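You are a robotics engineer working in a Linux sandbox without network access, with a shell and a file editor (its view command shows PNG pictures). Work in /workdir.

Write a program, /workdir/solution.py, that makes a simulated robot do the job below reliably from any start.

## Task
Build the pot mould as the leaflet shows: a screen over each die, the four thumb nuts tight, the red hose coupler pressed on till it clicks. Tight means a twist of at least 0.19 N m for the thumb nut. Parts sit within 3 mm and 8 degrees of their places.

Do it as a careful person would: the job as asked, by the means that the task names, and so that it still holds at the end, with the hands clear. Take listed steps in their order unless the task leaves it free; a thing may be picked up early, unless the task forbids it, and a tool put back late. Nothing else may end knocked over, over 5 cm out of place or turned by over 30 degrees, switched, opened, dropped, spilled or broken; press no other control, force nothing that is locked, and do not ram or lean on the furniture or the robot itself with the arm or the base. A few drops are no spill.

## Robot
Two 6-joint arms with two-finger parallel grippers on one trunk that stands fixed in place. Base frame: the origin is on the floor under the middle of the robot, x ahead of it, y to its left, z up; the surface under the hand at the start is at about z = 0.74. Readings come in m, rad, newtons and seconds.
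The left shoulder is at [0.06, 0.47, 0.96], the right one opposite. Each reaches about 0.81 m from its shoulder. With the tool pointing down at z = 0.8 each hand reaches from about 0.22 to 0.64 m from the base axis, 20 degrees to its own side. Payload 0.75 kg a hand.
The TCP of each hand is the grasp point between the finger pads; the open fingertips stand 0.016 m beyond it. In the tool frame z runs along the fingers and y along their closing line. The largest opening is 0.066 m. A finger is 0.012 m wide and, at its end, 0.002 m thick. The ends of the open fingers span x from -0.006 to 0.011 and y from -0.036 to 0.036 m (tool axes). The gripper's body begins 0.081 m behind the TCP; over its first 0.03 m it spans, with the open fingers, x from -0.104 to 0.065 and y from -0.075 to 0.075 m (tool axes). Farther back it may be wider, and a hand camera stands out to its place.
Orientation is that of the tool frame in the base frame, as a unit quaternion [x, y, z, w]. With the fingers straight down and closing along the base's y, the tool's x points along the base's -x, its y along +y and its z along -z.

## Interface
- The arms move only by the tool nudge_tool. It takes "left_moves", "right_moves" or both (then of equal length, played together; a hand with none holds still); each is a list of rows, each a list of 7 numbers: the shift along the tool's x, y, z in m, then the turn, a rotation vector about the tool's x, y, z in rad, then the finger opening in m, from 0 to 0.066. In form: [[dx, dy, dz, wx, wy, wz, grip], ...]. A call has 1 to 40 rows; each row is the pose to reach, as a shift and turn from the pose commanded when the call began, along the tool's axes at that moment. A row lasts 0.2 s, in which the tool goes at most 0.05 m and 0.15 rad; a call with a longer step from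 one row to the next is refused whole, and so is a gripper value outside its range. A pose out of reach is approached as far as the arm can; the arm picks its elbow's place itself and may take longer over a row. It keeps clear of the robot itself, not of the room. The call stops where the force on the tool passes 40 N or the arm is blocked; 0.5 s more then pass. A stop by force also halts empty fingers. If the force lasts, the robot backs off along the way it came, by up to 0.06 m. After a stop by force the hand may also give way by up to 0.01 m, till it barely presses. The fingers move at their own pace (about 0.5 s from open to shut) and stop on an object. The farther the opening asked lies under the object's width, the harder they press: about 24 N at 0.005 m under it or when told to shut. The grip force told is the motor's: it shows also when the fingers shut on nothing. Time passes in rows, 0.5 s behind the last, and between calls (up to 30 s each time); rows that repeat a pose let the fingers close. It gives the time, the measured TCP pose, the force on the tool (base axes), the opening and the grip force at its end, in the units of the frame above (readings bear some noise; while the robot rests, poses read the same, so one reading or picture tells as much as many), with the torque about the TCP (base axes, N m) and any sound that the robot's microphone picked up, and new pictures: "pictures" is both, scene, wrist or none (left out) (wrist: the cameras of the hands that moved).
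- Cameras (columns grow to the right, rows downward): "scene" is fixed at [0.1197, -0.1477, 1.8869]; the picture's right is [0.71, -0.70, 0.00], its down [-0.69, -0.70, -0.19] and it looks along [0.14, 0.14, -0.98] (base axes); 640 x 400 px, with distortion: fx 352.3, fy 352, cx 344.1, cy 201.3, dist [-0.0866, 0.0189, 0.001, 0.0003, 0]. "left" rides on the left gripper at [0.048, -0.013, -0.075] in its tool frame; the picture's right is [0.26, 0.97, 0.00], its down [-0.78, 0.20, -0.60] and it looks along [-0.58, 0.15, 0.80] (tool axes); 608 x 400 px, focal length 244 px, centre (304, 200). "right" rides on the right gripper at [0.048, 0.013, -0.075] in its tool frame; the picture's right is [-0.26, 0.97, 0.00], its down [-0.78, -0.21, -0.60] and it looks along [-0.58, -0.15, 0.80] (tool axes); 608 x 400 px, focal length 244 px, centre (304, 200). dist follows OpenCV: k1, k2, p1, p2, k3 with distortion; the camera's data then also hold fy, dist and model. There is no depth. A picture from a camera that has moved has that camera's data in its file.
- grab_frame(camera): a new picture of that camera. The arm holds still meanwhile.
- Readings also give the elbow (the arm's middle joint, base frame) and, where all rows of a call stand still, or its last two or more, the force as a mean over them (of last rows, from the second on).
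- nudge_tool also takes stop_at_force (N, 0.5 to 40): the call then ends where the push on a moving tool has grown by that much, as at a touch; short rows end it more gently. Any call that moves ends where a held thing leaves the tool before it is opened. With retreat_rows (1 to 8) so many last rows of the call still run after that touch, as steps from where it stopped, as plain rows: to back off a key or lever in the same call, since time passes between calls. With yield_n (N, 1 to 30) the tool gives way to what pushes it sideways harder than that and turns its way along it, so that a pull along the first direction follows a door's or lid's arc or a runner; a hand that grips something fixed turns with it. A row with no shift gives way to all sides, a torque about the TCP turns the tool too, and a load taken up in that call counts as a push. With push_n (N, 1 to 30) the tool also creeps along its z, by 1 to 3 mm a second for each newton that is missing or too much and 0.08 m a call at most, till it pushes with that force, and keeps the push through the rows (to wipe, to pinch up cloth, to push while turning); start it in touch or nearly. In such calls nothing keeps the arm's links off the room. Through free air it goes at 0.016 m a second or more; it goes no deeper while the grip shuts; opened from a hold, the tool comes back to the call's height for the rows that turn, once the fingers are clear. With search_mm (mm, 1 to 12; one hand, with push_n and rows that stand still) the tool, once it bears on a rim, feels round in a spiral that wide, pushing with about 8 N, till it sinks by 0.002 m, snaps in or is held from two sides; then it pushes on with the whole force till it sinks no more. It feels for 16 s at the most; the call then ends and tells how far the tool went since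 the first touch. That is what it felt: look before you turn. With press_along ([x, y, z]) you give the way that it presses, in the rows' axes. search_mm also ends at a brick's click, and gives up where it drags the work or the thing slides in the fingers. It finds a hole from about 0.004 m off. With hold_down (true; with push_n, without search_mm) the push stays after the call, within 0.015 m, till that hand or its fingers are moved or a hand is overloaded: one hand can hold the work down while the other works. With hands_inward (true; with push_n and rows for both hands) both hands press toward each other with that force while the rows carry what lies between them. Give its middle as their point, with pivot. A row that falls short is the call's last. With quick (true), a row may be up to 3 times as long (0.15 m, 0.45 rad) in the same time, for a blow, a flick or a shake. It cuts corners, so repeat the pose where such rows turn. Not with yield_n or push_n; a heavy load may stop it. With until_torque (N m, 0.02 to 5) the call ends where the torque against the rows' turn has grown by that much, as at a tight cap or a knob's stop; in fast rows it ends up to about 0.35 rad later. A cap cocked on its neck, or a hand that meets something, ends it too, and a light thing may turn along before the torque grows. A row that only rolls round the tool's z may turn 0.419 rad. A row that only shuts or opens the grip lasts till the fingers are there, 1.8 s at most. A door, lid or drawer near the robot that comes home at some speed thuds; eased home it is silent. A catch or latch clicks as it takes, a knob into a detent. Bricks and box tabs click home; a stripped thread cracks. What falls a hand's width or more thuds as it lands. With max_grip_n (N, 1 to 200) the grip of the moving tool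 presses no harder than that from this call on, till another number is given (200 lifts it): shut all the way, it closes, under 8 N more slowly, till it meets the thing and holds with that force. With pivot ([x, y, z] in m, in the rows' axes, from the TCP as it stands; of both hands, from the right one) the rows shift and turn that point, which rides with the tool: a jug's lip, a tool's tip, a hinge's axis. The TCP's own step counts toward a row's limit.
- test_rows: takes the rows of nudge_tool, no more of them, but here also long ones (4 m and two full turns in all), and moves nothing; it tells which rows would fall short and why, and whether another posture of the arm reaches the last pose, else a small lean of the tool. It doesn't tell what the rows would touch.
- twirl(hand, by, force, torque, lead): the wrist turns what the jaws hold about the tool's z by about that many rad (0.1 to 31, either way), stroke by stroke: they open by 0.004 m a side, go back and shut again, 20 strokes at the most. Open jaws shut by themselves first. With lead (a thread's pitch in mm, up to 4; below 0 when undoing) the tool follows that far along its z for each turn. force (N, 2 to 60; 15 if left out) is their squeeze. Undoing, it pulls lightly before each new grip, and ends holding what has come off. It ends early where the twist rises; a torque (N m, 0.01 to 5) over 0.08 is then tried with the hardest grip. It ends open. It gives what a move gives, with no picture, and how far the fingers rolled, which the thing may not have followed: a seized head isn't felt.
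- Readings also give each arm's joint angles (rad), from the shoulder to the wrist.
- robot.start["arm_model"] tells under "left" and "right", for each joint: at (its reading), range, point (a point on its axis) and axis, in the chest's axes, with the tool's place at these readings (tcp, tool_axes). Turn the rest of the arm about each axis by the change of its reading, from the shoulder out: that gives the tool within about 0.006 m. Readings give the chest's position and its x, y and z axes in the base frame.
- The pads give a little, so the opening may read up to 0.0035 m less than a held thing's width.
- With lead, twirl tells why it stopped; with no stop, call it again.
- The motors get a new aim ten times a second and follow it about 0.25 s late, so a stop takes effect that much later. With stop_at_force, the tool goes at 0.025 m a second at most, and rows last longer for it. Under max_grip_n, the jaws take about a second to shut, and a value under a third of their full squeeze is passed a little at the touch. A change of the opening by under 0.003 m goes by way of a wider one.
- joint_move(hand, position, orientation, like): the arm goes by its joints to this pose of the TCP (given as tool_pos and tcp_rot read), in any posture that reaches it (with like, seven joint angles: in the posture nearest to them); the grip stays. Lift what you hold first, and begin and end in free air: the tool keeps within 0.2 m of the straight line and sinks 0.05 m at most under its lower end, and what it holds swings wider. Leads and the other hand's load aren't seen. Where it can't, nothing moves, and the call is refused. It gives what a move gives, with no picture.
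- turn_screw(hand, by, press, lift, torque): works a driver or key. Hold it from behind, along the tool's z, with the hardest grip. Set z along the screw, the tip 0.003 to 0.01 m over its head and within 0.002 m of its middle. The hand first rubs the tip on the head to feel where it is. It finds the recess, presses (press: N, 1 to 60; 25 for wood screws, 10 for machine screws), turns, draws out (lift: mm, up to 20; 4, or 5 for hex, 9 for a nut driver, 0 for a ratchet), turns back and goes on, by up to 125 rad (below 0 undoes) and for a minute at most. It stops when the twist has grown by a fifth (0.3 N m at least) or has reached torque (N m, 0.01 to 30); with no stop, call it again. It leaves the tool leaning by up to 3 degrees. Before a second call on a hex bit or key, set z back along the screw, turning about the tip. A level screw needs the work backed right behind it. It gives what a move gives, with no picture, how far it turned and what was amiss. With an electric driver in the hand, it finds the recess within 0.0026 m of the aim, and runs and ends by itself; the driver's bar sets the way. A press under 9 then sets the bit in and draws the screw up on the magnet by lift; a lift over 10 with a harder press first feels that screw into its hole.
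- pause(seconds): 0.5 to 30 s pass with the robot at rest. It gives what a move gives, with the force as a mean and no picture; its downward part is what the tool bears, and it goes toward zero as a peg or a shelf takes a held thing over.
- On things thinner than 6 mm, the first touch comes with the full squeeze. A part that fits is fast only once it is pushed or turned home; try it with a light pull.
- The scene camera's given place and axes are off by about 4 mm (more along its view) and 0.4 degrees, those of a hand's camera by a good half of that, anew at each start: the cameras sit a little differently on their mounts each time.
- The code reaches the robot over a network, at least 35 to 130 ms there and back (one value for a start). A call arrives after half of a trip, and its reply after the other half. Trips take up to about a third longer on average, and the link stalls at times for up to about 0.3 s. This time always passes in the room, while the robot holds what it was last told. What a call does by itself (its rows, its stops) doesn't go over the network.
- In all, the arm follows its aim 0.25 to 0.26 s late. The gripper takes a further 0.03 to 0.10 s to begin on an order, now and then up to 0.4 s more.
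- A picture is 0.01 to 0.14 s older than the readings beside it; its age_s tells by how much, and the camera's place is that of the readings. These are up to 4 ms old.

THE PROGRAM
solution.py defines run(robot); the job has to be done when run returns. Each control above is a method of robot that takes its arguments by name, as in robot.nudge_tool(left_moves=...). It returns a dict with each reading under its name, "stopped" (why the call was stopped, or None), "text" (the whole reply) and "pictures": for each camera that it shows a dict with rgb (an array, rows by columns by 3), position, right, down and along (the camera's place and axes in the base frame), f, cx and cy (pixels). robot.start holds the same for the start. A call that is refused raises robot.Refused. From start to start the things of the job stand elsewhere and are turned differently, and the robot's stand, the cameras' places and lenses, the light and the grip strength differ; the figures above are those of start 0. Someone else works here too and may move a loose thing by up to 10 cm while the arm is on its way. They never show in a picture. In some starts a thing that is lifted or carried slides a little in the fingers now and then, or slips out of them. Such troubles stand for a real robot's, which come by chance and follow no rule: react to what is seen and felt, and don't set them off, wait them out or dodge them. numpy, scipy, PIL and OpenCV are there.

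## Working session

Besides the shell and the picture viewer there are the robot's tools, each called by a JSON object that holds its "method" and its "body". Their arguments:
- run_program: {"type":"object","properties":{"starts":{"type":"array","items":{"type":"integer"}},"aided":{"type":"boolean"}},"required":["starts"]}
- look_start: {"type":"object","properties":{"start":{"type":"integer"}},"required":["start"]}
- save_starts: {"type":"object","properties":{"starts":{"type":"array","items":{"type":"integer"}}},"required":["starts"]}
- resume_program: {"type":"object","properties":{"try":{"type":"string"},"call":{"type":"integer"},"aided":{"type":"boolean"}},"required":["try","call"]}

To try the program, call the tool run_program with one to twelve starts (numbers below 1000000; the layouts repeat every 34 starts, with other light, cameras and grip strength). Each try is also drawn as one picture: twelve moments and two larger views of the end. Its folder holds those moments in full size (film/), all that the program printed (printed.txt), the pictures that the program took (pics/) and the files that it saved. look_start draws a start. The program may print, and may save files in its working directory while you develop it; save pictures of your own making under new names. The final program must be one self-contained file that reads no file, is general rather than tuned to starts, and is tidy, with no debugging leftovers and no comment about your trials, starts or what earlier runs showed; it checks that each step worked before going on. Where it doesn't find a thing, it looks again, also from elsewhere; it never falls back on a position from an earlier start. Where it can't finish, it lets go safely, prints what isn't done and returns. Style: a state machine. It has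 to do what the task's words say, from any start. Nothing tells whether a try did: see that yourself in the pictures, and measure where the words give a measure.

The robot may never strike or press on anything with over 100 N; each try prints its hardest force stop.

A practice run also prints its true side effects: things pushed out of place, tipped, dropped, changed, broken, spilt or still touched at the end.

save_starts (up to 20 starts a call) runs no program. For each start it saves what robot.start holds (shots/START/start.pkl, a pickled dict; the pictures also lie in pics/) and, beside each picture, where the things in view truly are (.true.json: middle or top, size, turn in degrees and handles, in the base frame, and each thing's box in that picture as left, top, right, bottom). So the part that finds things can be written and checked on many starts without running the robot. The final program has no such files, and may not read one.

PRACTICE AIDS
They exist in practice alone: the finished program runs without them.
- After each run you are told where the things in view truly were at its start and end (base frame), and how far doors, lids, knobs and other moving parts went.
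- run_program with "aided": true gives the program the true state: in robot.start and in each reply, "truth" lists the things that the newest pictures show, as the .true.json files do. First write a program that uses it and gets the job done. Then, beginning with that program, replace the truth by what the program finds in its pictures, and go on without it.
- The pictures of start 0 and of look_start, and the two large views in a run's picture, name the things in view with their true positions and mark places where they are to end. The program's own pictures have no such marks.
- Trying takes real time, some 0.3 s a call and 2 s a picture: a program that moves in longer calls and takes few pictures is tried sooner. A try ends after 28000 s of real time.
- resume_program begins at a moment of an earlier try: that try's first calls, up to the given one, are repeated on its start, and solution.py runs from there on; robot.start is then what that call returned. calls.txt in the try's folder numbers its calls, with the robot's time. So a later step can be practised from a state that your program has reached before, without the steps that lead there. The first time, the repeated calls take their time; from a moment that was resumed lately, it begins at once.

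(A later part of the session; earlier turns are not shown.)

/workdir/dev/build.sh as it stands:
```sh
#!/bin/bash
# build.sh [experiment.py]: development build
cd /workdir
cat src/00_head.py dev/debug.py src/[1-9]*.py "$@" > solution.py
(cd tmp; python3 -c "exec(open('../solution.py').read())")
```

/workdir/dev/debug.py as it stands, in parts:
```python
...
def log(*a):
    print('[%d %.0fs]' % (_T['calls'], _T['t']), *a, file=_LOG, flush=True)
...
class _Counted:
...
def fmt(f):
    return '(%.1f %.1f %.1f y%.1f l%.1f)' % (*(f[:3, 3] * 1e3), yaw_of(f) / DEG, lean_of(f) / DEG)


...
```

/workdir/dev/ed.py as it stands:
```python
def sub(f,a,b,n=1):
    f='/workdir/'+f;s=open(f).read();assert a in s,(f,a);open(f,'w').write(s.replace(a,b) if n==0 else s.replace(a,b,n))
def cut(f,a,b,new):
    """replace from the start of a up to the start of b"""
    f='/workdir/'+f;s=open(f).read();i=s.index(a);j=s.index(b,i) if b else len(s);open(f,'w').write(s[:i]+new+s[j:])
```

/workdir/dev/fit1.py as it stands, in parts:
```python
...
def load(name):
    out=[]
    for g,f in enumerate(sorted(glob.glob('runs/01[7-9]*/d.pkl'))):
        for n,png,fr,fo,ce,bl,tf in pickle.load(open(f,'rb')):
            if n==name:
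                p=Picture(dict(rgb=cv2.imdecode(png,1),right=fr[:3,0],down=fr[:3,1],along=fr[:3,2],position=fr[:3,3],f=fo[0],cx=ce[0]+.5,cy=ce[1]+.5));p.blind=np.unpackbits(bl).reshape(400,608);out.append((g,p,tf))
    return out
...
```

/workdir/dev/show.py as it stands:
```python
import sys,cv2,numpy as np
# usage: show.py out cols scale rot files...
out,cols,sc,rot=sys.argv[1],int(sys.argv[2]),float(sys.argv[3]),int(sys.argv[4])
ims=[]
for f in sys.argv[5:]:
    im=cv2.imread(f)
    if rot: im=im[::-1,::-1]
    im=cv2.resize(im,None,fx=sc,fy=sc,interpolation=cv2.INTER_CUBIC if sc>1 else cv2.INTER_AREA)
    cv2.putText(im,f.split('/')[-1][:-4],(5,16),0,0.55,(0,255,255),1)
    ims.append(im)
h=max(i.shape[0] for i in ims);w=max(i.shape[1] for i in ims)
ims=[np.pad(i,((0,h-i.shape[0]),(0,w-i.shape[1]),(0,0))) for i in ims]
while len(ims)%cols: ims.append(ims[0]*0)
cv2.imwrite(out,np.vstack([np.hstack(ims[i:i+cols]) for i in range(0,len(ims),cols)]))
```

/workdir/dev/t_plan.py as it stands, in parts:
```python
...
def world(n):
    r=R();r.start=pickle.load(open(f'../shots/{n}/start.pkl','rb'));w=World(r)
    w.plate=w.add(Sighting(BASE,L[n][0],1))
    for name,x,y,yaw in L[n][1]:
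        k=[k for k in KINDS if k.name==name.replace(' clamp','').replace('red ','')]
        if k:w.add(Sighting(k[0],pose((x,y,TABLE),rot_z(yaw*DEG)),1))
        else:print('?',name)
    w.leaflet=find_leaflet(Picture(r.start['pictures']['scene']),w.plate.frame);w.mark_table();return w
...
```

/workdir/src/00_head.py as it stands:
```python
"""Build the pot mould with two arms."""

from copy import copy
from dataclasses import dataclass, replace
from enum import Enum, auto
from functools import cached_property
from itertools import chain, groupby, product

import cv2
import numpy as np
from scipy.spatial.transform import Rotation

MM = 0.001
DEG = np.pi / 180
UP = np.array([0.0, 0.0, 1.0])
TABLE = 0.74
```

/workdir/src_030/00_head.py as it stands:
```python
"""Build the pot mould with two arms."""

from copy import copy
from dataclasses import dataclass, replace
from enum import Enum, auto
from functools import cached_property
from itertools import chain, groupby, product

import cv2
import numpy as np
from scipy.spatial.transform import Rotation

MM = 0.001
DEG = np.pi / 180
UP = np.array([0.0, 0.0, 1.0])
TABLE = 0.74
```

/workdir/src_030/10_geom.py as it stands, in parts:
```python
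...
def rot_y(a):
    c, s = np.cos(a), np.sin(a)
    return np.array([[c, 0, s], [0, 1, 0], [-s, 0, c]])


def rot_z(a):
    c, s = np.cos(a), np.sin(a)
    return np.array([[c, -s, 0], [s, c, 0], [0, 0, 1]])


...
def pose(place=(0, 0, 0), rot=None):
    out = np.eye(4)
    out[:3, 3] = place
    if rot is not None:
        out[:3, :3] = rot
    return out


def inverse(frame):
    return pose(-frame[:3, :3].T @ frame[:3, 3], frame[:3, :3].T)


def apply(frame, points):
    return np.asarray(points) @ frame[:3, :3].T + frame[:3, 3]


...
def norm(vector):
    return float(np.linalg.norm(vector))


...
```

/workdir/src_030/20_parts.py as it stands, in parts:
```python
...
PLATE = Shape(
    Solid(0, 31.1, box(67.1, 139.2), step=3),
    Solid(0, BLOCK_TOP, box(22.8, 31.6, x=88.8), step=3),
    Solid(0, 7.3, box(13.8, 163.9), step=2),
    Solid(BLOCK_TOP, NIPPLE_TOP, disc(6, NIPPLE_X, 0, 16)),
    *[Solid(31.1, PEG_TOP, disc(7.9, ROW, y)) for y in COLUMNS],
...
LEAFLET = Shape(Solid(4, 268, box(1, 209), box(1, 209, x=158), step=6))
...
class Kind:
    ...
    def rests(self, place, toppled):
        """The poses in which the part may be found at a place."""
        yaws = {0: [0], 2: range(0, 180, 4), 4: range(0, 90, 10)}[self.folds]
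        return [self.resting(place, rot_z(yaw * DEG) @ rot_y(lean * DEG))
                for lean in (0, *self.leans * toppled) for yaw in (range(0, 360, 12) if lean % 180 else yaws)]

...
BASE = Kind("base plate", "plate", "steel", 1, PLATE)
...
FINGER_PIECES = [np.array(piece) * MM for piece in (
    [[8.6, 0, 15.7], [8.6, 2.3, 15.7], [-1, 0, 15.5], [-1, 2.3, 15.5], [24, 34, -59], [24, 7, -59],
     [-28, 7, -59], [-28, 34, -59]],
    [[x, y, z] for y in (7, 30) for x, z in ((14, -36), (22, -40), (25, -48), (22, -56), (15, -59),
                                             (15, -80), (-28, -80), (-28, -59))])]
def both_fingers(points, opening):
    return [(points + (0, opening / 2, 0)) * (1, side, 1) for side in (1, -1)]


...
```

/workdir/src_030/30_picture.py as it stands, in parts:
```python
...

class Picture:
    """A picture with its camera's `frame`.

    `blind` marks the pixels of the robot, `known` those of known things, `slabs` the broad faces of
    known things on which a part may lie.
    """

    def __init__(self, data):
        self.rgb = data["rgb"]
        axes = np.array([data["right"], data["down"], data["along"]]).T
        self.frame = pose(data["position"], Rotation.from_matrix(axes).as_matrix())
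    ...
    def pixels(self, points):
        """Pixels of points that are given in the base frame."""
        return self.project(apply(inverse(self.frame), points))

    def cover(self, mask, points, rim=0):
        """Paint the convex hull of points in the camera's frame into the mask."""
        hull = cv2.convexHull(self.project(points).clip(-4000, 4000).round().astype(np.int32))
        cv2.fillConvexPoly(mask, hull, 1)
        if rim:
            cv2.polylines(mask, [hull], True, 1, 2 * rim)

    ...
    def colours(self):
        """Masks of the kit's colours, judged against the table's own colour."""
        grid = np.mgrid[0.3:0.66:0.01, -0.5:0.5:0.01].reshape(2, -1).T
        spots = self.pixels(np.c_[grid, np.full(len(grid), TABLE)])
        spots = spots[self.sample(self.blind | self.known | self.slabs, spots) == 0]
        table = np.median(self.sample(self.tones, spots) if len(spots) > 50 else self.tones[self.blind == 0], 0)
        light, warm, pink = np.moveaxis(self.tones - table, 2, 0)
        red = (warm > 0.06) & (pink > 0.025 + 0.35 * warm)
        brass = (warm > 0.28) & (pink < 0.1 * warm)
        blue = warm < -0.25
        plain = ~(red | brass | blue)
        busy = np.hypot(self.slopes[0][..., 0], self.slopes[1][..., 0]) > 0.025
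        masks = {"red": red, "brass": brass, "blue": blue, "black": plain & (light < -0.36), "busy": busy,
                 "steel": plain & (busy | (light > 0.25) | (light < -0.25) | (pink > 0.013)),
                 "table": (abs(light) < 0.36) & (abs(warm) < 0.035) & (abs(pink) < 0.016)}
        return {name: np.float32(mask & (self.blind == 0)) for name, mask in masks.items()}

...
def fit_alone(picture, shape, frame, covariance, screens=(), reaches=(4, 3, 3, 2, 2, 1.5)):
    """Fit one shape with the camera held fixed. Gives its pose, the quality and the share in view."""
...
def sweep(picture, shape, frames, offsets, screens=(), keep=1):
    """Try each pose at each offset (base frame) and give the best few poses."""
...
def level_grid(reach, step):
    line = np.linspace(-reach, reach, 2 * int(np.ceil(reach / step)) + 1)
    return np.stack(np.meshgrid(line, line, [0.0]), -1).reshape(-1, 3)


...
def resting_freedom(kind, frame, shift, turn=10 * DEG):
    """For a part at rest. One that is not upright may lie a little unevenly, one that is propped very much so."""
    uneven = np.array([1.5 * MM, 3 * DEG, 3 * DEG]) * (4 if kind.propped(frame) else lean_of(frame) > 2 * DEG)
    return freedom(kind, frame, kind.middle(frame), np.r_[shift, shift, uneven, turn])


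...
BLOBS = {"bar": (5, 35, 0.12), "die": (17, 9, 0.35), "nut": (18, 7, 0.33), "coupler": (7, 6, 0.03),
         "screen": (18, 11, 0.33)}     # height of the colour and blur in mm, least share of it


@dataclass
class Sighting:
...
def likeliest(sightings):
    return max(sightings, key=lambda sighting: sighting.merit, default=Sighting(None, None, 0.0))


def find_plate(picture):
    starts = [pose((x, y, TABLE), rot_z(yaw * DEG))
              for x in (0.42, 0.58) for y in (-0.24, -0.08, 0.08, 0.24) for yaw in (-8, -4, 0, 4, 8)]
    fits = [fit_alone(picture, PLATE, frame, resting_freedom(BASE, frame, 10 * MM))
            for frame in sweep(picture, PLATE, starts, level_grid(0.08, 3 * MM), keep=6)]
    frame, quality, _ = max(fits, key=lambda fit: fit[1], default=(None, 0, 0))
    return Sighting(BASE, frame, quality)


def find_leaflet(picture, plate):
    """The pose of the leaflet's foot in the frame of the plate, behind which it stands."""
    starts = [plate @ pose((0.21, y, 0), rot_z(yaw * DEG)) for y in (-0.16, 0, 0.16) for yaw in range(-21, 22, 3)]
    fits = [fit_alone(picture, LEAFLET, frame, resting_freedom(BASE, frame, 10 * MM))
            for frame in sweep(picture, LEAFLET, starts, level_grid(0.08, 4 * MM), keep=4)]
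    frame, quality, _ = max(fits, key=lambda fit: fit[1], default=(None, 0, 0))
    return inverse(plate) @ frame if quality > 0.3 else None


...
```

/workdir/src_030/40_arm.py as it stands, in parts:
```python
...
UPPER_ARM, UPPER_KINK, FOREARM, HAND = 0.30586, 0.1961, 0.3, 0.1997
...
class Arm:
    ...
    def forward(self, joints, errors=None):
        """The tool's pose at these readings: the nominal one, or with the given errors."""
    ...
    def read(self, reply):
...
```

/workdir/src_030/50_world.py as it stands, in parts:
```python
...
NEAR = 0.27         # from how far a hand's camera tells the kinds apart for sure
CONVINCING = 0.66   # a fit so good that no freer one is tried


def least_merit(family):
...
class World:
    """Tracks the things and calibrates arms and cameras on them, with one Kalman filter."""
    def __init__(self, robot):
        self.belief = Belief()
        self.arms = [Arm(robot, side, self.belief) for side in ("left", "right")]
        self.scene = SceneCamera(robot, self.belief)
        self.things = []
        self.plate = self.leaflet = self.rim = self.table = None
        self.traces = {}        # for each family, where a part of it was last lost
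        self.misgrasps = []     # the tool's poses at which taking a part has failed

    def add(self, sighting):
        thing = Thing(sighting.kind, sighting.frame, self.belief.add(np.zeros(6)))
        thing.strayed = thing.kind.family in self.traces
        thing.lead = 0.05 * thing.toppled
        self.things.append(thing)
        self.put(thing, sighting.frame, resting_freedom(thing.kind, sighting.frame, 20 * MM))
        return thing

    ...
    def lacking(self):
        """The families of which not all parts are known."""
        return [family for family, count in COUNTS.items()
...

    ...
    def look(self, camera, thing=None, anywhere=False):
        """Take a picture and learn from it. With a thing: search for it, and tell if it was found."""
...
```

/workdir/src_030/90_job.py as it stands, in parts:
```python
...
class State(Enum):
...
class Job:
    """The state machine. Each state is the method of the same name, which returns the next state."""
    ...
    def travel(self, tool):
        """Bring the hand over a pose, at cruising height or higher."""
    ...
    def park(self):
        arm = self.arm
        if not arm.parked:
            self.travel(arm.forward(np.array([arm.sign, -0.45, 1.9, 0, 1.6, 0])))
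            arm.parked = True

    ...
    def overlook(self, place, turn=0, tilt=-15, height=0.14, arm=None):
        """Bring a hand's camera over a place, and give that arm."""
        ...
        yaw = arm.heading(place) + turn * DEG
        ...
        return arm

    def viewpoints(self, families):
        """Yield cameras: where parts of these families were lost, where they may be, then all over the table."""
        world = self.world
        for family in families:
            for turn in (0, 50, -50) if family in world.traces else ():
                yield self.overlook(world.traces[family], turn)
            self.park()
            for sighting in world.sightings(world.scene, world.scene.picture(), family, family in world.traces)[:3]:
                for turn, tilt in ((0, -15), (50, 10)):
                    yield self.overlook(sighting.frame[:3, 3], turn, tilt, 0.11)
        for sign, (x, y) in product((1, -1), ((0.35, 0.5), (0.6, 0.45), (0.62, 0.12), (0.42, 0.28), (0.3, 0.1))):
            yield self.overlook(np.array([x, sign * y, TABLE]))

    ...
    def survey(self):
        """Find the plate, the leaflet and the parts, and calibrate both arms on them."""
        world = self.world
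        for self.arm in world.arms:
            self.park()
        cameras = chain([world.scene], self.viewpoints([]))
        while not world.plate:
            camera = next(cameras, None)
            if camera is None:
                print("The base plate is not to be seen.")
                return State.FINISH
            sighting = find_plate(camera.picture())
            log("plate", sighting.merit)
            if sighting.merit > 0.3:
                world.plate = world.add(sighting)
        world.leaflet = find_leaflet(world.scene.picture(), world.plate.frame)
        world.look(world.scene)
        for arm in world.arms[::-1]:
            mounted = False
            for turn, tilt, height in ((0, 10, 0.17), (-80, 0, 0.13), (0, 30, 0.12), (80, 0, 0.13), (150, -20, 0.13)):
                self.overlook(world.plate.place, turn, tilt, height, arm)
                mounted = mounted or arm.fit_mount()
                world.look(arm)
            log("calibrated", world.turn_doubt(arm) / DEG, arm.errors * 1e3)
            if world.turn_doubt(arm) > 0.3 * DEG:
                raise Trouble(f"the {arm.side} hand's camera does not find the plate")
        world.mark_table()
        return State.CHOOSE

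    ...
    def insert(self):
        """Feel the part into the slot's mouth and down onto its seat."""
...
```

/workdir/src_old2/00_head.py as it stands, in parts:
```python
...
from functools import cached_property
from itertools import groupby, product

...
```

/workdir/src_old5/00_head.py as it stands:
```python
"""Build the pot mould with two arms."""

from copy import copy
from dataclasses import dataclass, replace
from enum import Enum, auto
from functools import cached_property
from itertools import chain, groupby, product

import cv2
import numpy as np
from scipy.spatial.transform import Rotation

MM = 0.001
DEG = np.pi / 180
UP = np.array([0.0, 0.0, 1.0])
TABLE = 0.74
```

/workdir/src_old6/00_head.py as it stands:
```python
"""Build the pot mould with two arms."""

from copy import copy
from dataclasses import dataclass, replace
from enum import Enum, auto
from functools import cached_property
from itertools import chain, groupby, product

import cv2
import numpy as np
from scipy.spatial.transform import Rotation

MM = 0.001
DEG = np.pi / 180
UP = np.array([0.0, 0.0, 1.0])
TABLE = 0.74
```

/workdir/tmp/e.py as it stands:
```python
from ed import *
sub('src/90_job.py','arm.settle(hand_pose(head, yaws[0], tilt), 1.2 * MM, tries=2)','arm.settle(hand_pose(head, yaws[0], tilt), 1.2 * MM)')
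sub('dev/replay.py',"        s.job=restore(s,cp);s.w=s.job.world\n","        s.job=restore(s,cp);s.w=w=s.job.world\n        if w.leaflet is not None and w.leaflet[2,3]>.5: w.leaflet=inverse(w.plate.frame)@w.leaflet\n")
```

View /workdir/tmp/a.png

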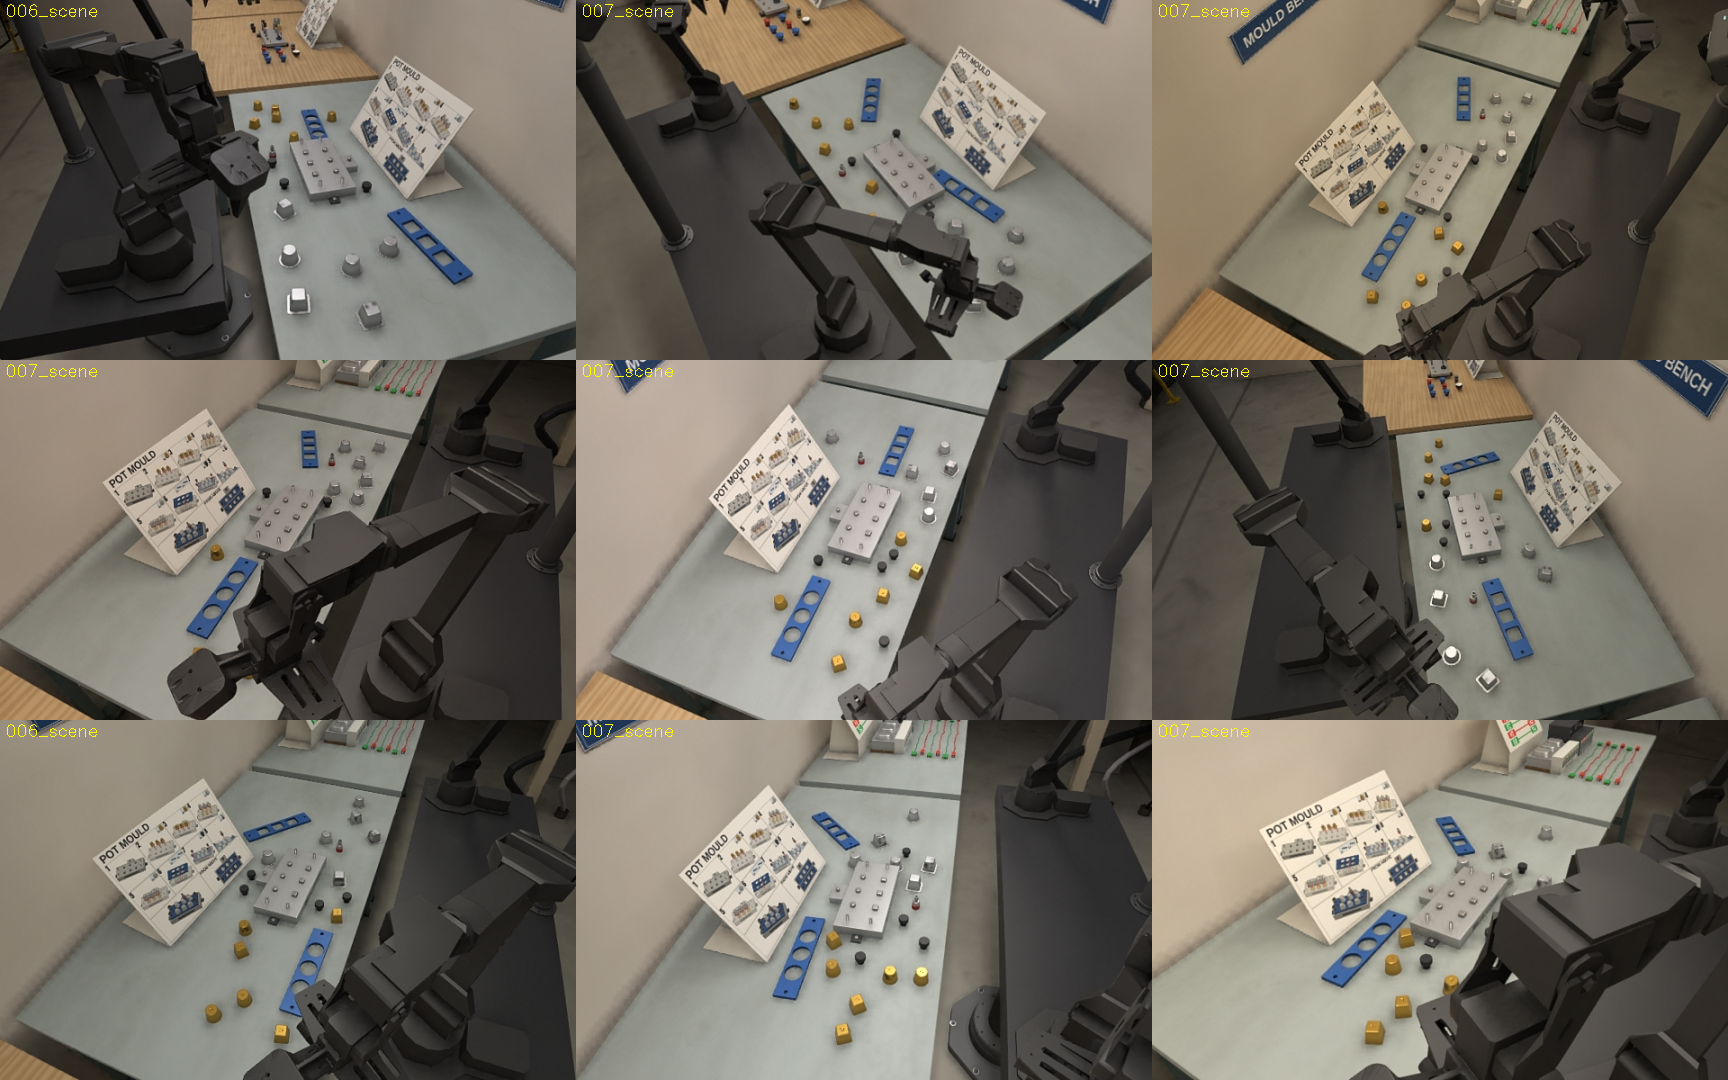

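```bash
cd /workdir && cat dev/replay.py; ls runs/036_start1064 runs/036_start1064/pics | head -70; python3 dev/show.py tmp/a.png 3 0.9 0 $(for n in 1064 1058 1001; do ls runs/036_start$n/pics/*left.png | tail -2; done)
```

```text
"""replay.py RUN START: helpers to restore a job and replay looks on saved pictures"""
import pickle,sys,time,glob,os,json,re
from PIL import Image
os.chdir('/workdir/tmp')
for f in ['../src/00_head.py','../dev/debug.py']+sorted(glob.glob('../src/[1-9]*.py')):exec(open(f).read())
_LOG=sys.stdout;Thing.lead=0.;Thing.strayed=False;Thing.unseen=0;World.misgrasps=[];Arm.hold=Arm.drift=0
class Replay:
    Refused=KeyError
    def __init__(s,run,start,call):
        s.d=d=f'../runs/{run}_start{start}/'
        calls=[int(l.split()[0]) for l in open(d+'calls.txt') if 'grab_frame' in l]
        s.pics=dict(zip(calls,sorted([p for p in glob.glob(d+'pics/*.png') if '/000_' not in p],key=lambda p:int(os.path.basename(p).split('_')[0]))))
        cp=[p for p in sorted(glob.glob(d+'job*.pkl')) if int(p[-8:-4])<=call][-1]
        s.job=restore(s,cp);s.w=w=s.job.world
        if w.leaflet is not None and w.leaflet[2,3]>.5: w.leaflet=inverse(w.plate.frame)@w.leaflet
        for a in s.w.arms:a.wait=lambda:None
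    def grab_frame(s,camera):
        p=s.pics[s.call];D=json.load(open(p[:-3]+'json'));D['rgb']=np.array(Image.open(p).convert('RGB'));return {'pictures':{camera:D}}
    def at(s,call):
        s.call=call;_T['calls']=call
        f=glob.glob(s.d+'v%04d_*.pkl'%call)[0];V=pickle.load(open(f,'rb'));_T['truth']=V[4]
        if f[-5]=='s':return s.w.scene
        a=s.w.arms[f[-5]=='r'];a.errors[-6:]=0;a.joints=a.solve(V[0]@inverse(a.mount));a.opening=V[2];return a
    def looks(s,a=0,b=9999):
        return [c for c in sorted(int(os.path.basename(p)[1:5]) for p in glob.glob(s.d+'v*.pkl')) if a<=c<=b]
runs/036_start1064:
calls.txt
film
film.png
log.txt
pics
printed.txt
solution.py
trace.txt
v0007_s.jpg
v0007_s.pkl
v0012_r.jpg
v0012_r.pkl
v0015_r.jpg
v0015_r.pkl
v0018_r.jpg
v0018_r.pkl
v0021_r.jpg
v0021_r.pkl
v0024_r.jpg
v0024_r.pkl
v0031_l.jpg
v0031_l.pkl
v0034_l.jpg
v0034_l.pkl
v0037_l.jpg
v0037_l.pkl
v0040_l.jpg
v0040_l.pkl
v0043_l.jpg
v0043_l.pkl

runs/036_start1064/pics:
000_left.json
000_left.png
000_right.json
000_right.png
000_scene.json
000_scene.png
007_scene.json
007_scene.png
008_scene.json
008_scene.png
009_scene.json
009_scene.png
014_right.json
014_right.png
016_right.json
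016_right.png
020_right.json
020_right.png
024_right.json
024_right.png
027_right.json
027_right.png
031_right.json
031_right.png
038_left.json
038_left.png
040_left.json
040_left.png
044_left.json
044_left.png
048_left.json
048_left.png
051_left.json
051_left.png
055_left.json
055_left.png
060_left.json
```

View /workdir/tmp/a.png

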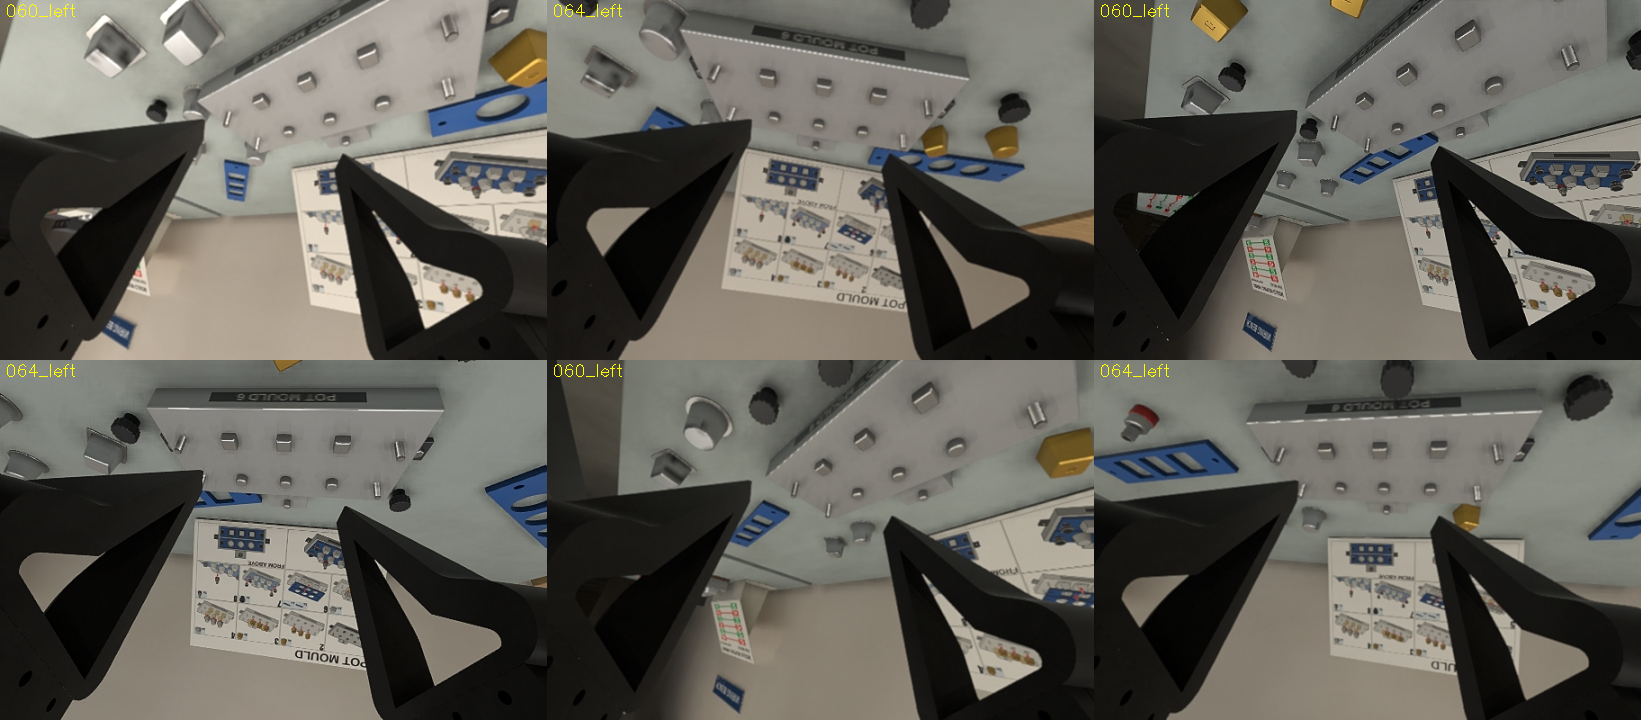

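```bash
cd /workdir && cat > dev/t_hid.py <<'E'
import sys
exec(open('/workdir/dev/replay.py').read())
def leaflet_fit(picture, plate):
    starts = [plate @ pose((0.21, y, 0), rot_z(yaw * DEG)) for y in (-0.16, 0, 0.16) for yaw in range(-21, 22, 3)]
    fits = [fit_alone(picture, LEAFLET, frame, resting_freedom(BASE, frame, 10 * MM))
            for frame in sweep(picture, LEAFLET, starts, level_grid(0.08, 4 * MM), keep=4)]
    return max(fits, key=lambda fit: fit[1], default=(None, 0, 0))
out=[]
for n in range(1000+int(sys.argv[1]),1100,2):
    D=pickle.load(open(f'../shots/{n}/start.pkl','rb'))['pictures']['scene']
    pic=Picture(D);s=find_plate(pic);L=leaflet_fit(pic,s.frame)
    res=[]
    for shape,frame in ((PLATE,s.frame),(LEAFLET,L[0])):
        m=np.zeros(pic.blind.shape,np.uint8)
        u=pic.pixels(apply(frame,shape.corners));(c,r)=cv2.minEnclosingCircle(np.float32(u))
        cv2.circle(m,(int(c[0]),int(c[1])),int(r),1,-1)
        E=dict(D);E['rgb']=np.where(m[...,None],np.uint8(40),D['rgb'])
        res.append(find_plate(Picture(E)).merit if shape is PLATE else leaflet_fit(Picture(E),s.frame)[1])
    print(n,n%34,'plate %.2f'%s.merit,fmt(s.frame),'leaf %.2f'%L[1],fmt(inverse(s.frame)@L[0]),'hidden %.2f %.2f'%tuple(res),pic.frame[:3,3],flush=True)
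E
(OMP_NUM_THREADS=1 python3 dev/t_hid.py 0 > tmp/h0.txt & OMP_NUM_THREADS=1 python3 dev/t_hid.py 1 > tmp/h1.txt; wait); cat tmp/h0.txt tmp/h1.txt > tmp/h.txt; wc -l tmp/h.txt; echo lowest plate; sort -k4 -n tmp/h.txt | head -8; echo lowest leaflet; sort -k11 -n tmp/h.txt | head -8; echo false plate;  sort -k18 -n -r tmp/h.txt | head -4; echo false leaflet; sort -k19 -n -r tmp/h.txt | head -4
```

```text
100 tmp/h.txt
lowest plate
1046 26 plate 0.25 (495.6 192.3 740.0 y-3.1 l0.0) leaf 0.33 (138.7 138.7 0.0 y9.0 l0.0) hidden 0.23 0.21 [-0.01 -0.71  1.71]
1018 32 plate 0.29 (475.7 -1.0 740.0 y-0.3 l0.0) leaf 0.58 (151.4 58.6 -0.0 y-2.3 l0.0) hidden 0.23 0.12 [0.1  0.84 1.89]
1089 1 plate 0.38 (501.0 -24.3 740.0 y-0.1 l0.0) leaf 0.75 (229.7 44.0 -0.0 y-4.5 l0.0) hidden 0.23 0.20 [ 0.12 -0.27  1.86]
1095 7 plate 0.38 (447.9 -29.0 740.0 y0.3 l0.0) leaf 0.76 (233.0 -22.8 0.0 y5.6 l0.0) hidden 0.13 0.12 [-0.04  0.31  2.2 ]
1005 19 plate 0.39 (489.0 81.7 740.0 y0.2 l0.0) leaf 0.71 (165.3 -117.9 -0.0 y-0.9 l0.0) hidden 0.21 0.12 [ 0.07 -0.45  1.8 ]
1017 31 plate 0.40 (493.1 76.2 740.0 y-0.2 l0.0) leaf 0.75 (178.6 34.9 0.0 y5.1 l0.0) hidden 0.17 0.12 [ 0.23 -0.32  1.88]
1053 33 plate 0.40 (494.2 -14.7 740.0 y0.3 l0.0) leaf 0.76 (169.3 -88.2 0.0 y3.2 l0.0) hidden 0.19 0.11 [ 0.16 -0.36  1.86]
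1084 30 plate 0.40 (490.4 -15.5 740.0 y0.5 l0.0) leaf 0.75 (210.7 12.0 -0.0 y6.2 l0.0) hidden 0.20 0.14 [ 0.13 -0.22  1.87]
lowest leaflet
1046 26 plate 0.25 (495.6 192.3 740.0 y-3.1 l0.0) leaf 0.33 (138.7 138.7 0.0 y9.0 l0.0) hidden 0.23 0.21 [-0.01 -0.71  1.71]
1025 5 plate 0.59 (501.9 27.9 740.0 y0.5 l0.0) leaf 0.45 (173.1 97.8 0.0 y0.2 l0.0) hidden 0.16 0.11 [ 0.14 -0.    1.98]
1037 17 plate 0.56 (499.2 87.3 740.0 y0.2 l0.0) leaf 0.50 (203.8 -62.2 0.0 y-4.5 l0.0) hidden 0.23 0.22 [-0.02  0.04  2.19]
1051 31 plate 0.43 (510.0 75.7 740.0 y-0.1 l0.0) leaf 0.54 (182.6 39.3 0.0 y4.5 l0.0) hidden 0.22 0.18 [0.05 0.38 2.19]
1098 10 plate 0.59 (539.1 35.1 740.0 y-0.6 l0.0) leaf 0.56 (176.1 69.1 -0.0 y-4.3 l0.0) hidden 0.20 0.13 [0.14 0.8  1.43]
1008 22 plate 0.47 (494.6 79.3 740.0 y-0.3 l0.0) leaf 0.57 (232.4 99.4 0.0 y-6.2 l0.0) hidden 0.15 0.22 [ 0.21 -0.06  1.94]
1020 0 plate 0.47 (443.7 33.4 740.0 y0.3 l0.0) leaf 0.57 (224.8 -29.3 0.0 y-3.4 l0.0) hidden 0.17 0.16 [0.16 0.16 1.91]
1059 5 plate 0.58 (496.4 35.1 740.0 y0.1 l0.0) leaf 0.57 (174.3 95.7 -0.0 y-2.2 l0.0) hidden 0.18 0.12 [0.08 0.84 1.55]
false plate
1040 20 plate 0.61 (548.2 36.2 740.0 y-0.2 l0.0) leaf 0.83 (203.5 145.3 -0.0 y-0.6 l0.0) hidden 0.29 0.20 [0.13 0.39 2.21]
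1074 20 plate 0.51 (533.4 36.6 740.0 y-0.2 l0.0) leaf 0.65 (201.5 143.9 -0.0 y-0.8 l0.0) hidden 0.27 0.23 [0.25 0.34 1.87]
1071 17 plate 0.54 (504.3 84.0 740.0 y0.1 l0.0) leaf 0.71 (205.4 -57.1 0.0 y-6.3 l0.0) hidden 0.27 0.21 [0.07 0.39 2.18]
1030 10 plate 0.53 (539.5 24.2 740.0 y0.1 l0.0) leaf 0.63 (179.6 64.8 -0.0 y-3.2 l0.0) hidden 0.27 0.12 [0.27 0.21 1.9 ]
false leaflet
1003 17 plate 0.55 (496.5 82.9 740.0 y-0.4 l0.0) leaf 0.76 (201.4 -57.3 -0.0 y-5.9 l0.0) hidden 0.19 0.26 [0.06 0.09 2.22]
1096 8 plate 0.45 (496.5 -63.2 740.0 y0.1 l0.0) leaf 0.68 (178.0 -95.1 0.0 y-7.1 l0.0) hidden 0.21 0.23 [0.22 0.24 1.88]
1091 3 plate 0.51 (496.4 23.3 740.0 y-0.5 l0.0) leaf 0.76 (235.7 -77.0 -0.0 y5.9 l0.0) hidden 0.20 0.23 [ 0.13 -0.08  2.25]
1074 20 plate 0.51 (533.4 36.6 740.0 y-0.2 l0.0) leaf 0.65 (201.5 143.9 -0.0 y-0.8 l0.0) hidden 0.27 0.23 [0.25 0.34 1.87]
```

```bash
cd /workdir && grep -h "\] plate" runs/02[0-9]_start*/log.txt | awk '{print $4}' | sort -n | head -5; cat > dev/t_hid2.py <<'E'
import sys
exec(open('/workdir/dev/replay.py').read())
for n in (1080, 1058, 1093, 1059, 1018, 1001, 1067, 1064, 1098, 1046)[int(sys.argv[1])::2]:
    d=f'../runs/036_start{n}/'
    P=pickle.load(open(sorted(glob.glob(d+'v*.pkl'))[-1],'rb'))[3][0][1]
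    row=[]
    for f in sorted(glob.glob(d+'pics/*t.png')):
        D=json.load(open(f[:-3]+'json'));D['rgb']=np.array(Image.open(f).convert('RGB'))
        pic=Picture(D);sign=1 if 'left' in f else -1
        mount=pose((0.048, -0.0127 * sign, -0.075),rot_z(sign * 165.16 * DEG) @ rot_y(36.65 * DEG) @ rot_z(-90 * DEG))
        for piece in FINGER_PIECES:
            for points in both_fingers(piece, .066): pic.cover(pic.blind, apply(inverse(mount), points), rim=4)
        s=find_plate(pic)
        row.append('%.2f/%3.0f'%(s.merit,norm((s.frame-P)[:3,3])*1e3) if s.frame is not None else '-')
    print(n,*row,flush=True)
E
(OMP_NUM_THREADS=1 python3 dev/t_hid2.py 0 > tmp/h0.txt & OMP_NUM_THREADS=1 python3 dev/t_hid2.py 1 > tmp/h1.txt; wait); cat tmp/h0.txt tmp/h1.txt
```

```text
0.3752116849101551
0.48541185780885415
0.49725536008874266
0.524111306555818
0.5362318209401946
1080 0.48/ 21 0.61/ 67 0.22/  9 0.36/  4 0.40/ 56 0.20/350 0.48/120 0.48/  1 0.26/ 77 0.28/ 14 0.33/ 14 0.16/254 0.39/ 14 0.25/ 70 0.18/ 46 0.42/ 14
1093 0.72/  8 0.56/ 14 0.53/  7 0.56/  7 0.36/ 10 0.50/  1 0.35/227 0.43/  4 0.30/ 68 0.30/ 69 0.69/  9 0.19/ 55 0.58/  6 0.67/  4 0.27/ 49 0.20/ 13
1018 0.31/ 17 0.37/187 0.30/ 17 0.37/ 18 0.42/ 17 0.19/ 98 0.25/376 0.62/  8 0.58/ 13 0.61/ 13 0.35/ 60 0.33/ 10 0.59/ 15 0.49/ 16 0.49/ 13 0.20/322
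1067 0.49/ 39 0.36/  7 0.47/  0 0.33/ 60 0.31/  9 0.32/ 60 0.37/  5 0.48/  6 0.36/ 68 0.34/ 68 0.51/ 10 0.15/201 0.50/ 53 0.57/  4 0.30/ 67 0.25/ 16
1098 0.56/ 11 0.37/ 39 0.38/ 16 0.34/ 17 0.36/ 13 0.19/170 0.37/ 15 0.36/ 13 0.45/  8 0.47/  8 0.40/ 60 0.36/  9 0.34/114 0.50/  9 0.43/  8 0.46/ 20
1058 0.68/ 24 0.47/ 25 0.22/ 74 0.20/ 48 0.26/ 16 0.23/160 0.29/ 11 0.38/ 11 0.61/  9 0.57/  9 0.46/ 14 0.32/ 60 0.59/ 13 0.52/  8 0.38/  4 0.20/ 23
1059 0.62/  8 0.50/ 14 0.51/  8 0.51/  8 0.34/  2 0.50/  7 0.40/ 59 0.45/  9 0.37/ 57 0.37/ 57 0.62/  4 0.21/ 87 0.62/  4 0.46/ 60 0.35/ 54 0.24/ 46
1001 0.44/  8 0.38/ 21 0.47/  9 0.30/ 52 0.41/ 12 0.32/ 13 0.33/ 11 0.48/ 12 0.40/  5 0.39/  5 0.54/  5 0.25/  3 0.56/  1 0.59/  3 0.27/  8 0.49/  3
1064 0.43/  6 0.34/ 37 0.37/ 21 0.37/ 21 0.39/ 17 0.16/175 0.38/ 19 0.47/ 17 0.32/  9 0.32/  9 0.40/  7 0.16/225 0.32/ 54 0.42/ 12 0.37/ 11 0.43/ 20
1046 0.37/ 20 0.71/ 67 0.36/ 58 0.35/  4 0.59/  8 0.20/348 0.42/123 0.37/ 65 0.23/ 18 0.22/ 18 0.30/ 13 0.18/243 0.37/ 15 0.28/ 60 0.18/ 17 0.38/ 18
```

```bash
cd /workdir && cat > tmp/e1.py <<'E'
from ed import *
sub('src/00_head.py','from itertools import chain, groupby, product','from itertools import groupby, product')
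sub('src/30_picture.py','''    frame, quality, _ = max(fits, key=lambda fit: fit[1], default=(None, 0, 0))
    return Sighting(BASE, frame, quality)
''','''    return likeliest(Sighting(BASE, frame, quality * min(share / 0.8, 1)) for frame, quality, share in fits)
''')
sub('src/30_picture.py','return inverse(plate) @ frame if quality > 0.3 else None','return inverse(plate) @ frame if quality > LANDMARK else None')
sub('src/30_picture.py','''least share of it

''','''least share of it
LANDMARK = 0.35                        # how well the plate and the leaflet must fit to count as found

''')
sub('src/50_world.py','''CONVINCING = 0.66   # a fit so good that no freer one is tried
''','''CONVINCING = 0.66   # a fit so good that no freer one is tried
REST_HEADINGS = (1.0, 1.45, 1.9)
''')
sub('src/50_world.py','''        self.things = []
        self.plate =''','''        self.rests = {arm: self.folded_postures(arm) for arm in self.arms}
        self.things = []
        self.plate =''')
sub('src/50_world.py','''    def add(self, sighting):
''','''    def folded_postures(self, arm):
        """The joint angles at which the arm may rest, first those that hide least from the scene camera."""
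        def hidden_share(joints):
            tip, wrist = apply(arm.forward(joints), np.outer((0, -HAND), UP))
            elbow = wrist - FOREARM * rot_z(joints[0])[:, 0]
            links = np.vstack([np.linspace(wrist, end, 6) for end in (tip, elbow)]) - eye
            return (np.linalg.norm(np.cross(sights[:, None], links), axis=2).min(1) < 0.06).mean()
        eye = self.scene.given[:3, 3]
        sights = TABLE_MIDDLE - eye
        sights /= np.linalg.norm(sights, axis=1)[:, None]
        postures = [np.array([arm.sign * heading, -0.45, 1.9, 0, 1.6, 0]) for heading in REST_HEADINGS]
        return sorted(postures, key=lambda joints: hidden_share(joints) + 0.1 * abs(joints[0]))

    def add(self, sighting):
''')
sub('src/30_picture.py','''        grid = np.mgrid[0.3:0.66:0.01, -0.5:0.5:0.01].reshape(2, -1).T
        spots = self.pixels(np.c_[grid, np.full(len(grid), TABLE)])
''','''        spots = self.pixels(TABLE_MIDDLE)
''')
sub('src/30_picture.py','''
class Picture:
''','''
TABLE_MIDDLE = np.insert(np.mgrid[0.3:0.66:0.01, -0.5:0.5:0.01].reshape(2, -1).T, 2, TABLE, axis=1)


class Picture:
''')
sub('src/90_job.py','self.travel(arm.forward(np.array([arm.sign, -0.45, 1.9, 0, 1.6, 0])))','self.travel(arm.forward(self.world.rests[arm][0]))')
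sub('src/90_job.py','''    def viewpoints(self, families):
''','''    def overviews(self):
        """Yield cameras that show the table's middle: the scene's, with the arms folded each way, then the hands'."""
        for _ in REST_HEADINGS:
            for self.arm in self.world.arms:
                self.park()
            yield self.world.scene
            for arm, postures in self.world.rests.items():
                postures.append(postures.pop(0))
                arm.parked = False
        for y in (0.02, -0.02, 0.15, -0.15):
            yield self.overlook(np.array([0.5, y, TABLE]), 30 * np.sign(y), 5, 0.27)

    def viewpoints(self, families):
''')
cut('src/90_job.py','''        for self.arm in world.arms:
            self.park()
        cameras = chain''','''        world.look(world.scene)
''','''        for camera in self.overviews():
            picture = camera.picture()
            sighting = find_plate(picture)
            log("plate", sighting.merit)
            if sighting.merit > LANDMARK:
                world.plate = world.plate or world.add(sighting)
                world.leaflet = find_leaflet(picture, sighting.frame)
                if world.leaflet is not None:
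                    break
        if not world.plate:
            print("The base plate is not to be seen.")
            return State.FINISH
''')
E
cat dev/ed.py; PYTHONPATH=dev python3 tmp/e1.py && grep -n "def survey" -A30 src/90_job.py
```

```text
def sub(f,a,b,n=1):
    f='/workdir/'+f;s=open(f).read();assert a in s,(f,a);open(f,'w').write(s.replace(a,b) if n==0 else s.replace(a,b,n))
def cut(f,a,b,new):
    """replace from the start of a up to the start of b"""
    f='/workdir/'+f;s=open(f).read();i=s.index(a);j=s.index(b,i) if b else len(s);open(f,'w').write(s[:i]+new+s[j:])
253:    def survey(self):
254-        """Find the plate, the leaflet and the parts, and calibrate both arms on them."""
255-        world = self.world
256-        for camera in self.overviews():
257-            picture = camera.picture()
258-            sighting = find_plate(picture)
259-            log("plate", sighting.merit)
260-            if sighting.merit > LANDMARK:
261-                world.plate = world.plate or world.add(sighting)
262-                world.leaflet = find_leaflet(picture, sighting.frame)
263-                if world.leaflet is not None:
264-                    break
265-        if not world.plate:
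266-            print("The base plate is not to be seen.")
267-            return State.FINISH
268-        world.look(world.scene)
269-        for arm in world.arms[::-1]:
270-            mounted = False
271-            for turn, tilt, height in ((0, 10, 0.17), (-80, 0, 0.13), (0, 30, 0.12), (80, 0, 0.13), (150, -20, 0.13)):
272-                self.overlook(world.plate.place, turn, tilt, height, arm)
273-                mounted = mounted or arm.fit_mount()
274-                world.look(arm)
275-            log("calibrated", world.turn_doubt(arm) / DEG, arm.errors * 1e3)
276-            if world.turn_doubt(arm) > 0.3 * DEG:
277-                raise Trouble(f"the {arm.side} hand's camera does not find the plate")
278-        world.mark_table()
279-        return State.CHOOSE
280-
281-    def plan_for(self, part):
282-        due = part.kind is self.slot.kind
283-        slot = self.slot if due else next((slot for slot in self.open_slots() if slot.kind is part.kind), None)
```

```bash
cd /workdir && cat > dev/t_rest.py <<'E'
exec(open('/workdir/dev/replay.py').read())
class R: pass
from collections import Counter
C=Counter()
for n in range(1000,1100):
    r=R();r.start=pickle.load(open(f'../shots/{n}/start.pkl','rb'))
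    w=World(r)
    o=tuple(tuple(round(abs(j[0]),2) for j in w.rests[a]) for a in w.arms)
    C[o]+=1
    if o[0][0]!=1 or o[1][0]!=1: print(n,w.scene.given[:3,3],[[float(x) for x in t] for t in o])
E
OMP_NUM_THREADS=1 python3 dev/t_rest.py; cat > dev/exp14.py <<'E'


def run(robot):
    global find_plate
    job = Job(_Counted(robot))
    if abs(job.world.scene.given[1, 3]) < 0.55:
        plain = find_plate
        find_plate = lambda picture: plain(picture) if picture.distortion is None else Sighting(None, None, 0.0)
    state = job.survey()
    w = job.world
    print(state, 'plate', w.plate and fmt(w.plate.frame), w.plate.quality, 'leaflet', None if w.leaflet is None else fmt(w.leaflet), 'lacking', w.lacking(), len(w.things))
    job.park()
E
dev/build.sh dev/exp14.py; grep -E "^(1000|1002|1003|1005|1008|1040) " tmp/h.txt
```

```text
1046 [-0.01 -0.71  1.71] [[1.0, 1.45, 1.9], [1.45, 1.9, 1.0]]
1058 [-0.11 -0.93  1.9 ] [[1.0, 1.45, 1.9], [1.45, 1.9, 1.0]]
1059 [0.08 0.84 1.55] [[1.45, 1.9, 1.0], [1.0, 1.45, 1.9]]
1067 [0.18 0.81 1.54] [[1.45, 1.0, 1.9], [1.0, 1.45, 1.9]]
1098 [0.14 0.8  1.43] [[1.45, 1.9, 1.0], [1.0, 1.45, 1.9]]
1000 14 plate 0.43 (497.4 -30.4 740.0 y0.2 l0.0) leaf 0.74 (214.0 129.1 -0.0 y-1.1 l0.0) hidden 0.24 0.20 [ 0.02 -0.07  2.24]
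1002 16 plate 0.50 (549.7 21.9 740.0 y-0.3 l0.0) leaf 0.77 (226.3 36.3 -0.0 y15.7 l0.0) hidden 0.21 0.13 [ 0.33 -0.16  1.93]
1008 22 plate 0.47 (494.6 79.3 740.0 y-0.3 l0.0) leaf 0.57 (232.4 99.4 0.0 y-6.2 l0.0) hidden 0.15 0.22 [ 0.21 -0.06  1.94]
1040 20 plate 0.61 (548.2 36.2 740.0 y-0.2 l0.0) leaf 0.83 (203.5 145.3 -0.0 y-0.6 l0.0) hidden 0.29 0.20 [0.13 0.39 2.21]
1003 17 plate 0.55 (496.5 82.9 740.0 y-0.4 l0.0) leaf 0.76 (201.4 -57.3 -0.0 y-5.9 l0.0) hidden 0.19 0.26 [0.06 0.09 2.22]
1005 19 plate 0.39 (489.0 81.7 740.0 y0.2 l0.0) leaf 0.71 (165.3 -117.9 -0.0 y-0.9 l0.0) hidden 0.21 0.12 [ 0.07 -0.45  1.8 ]
```

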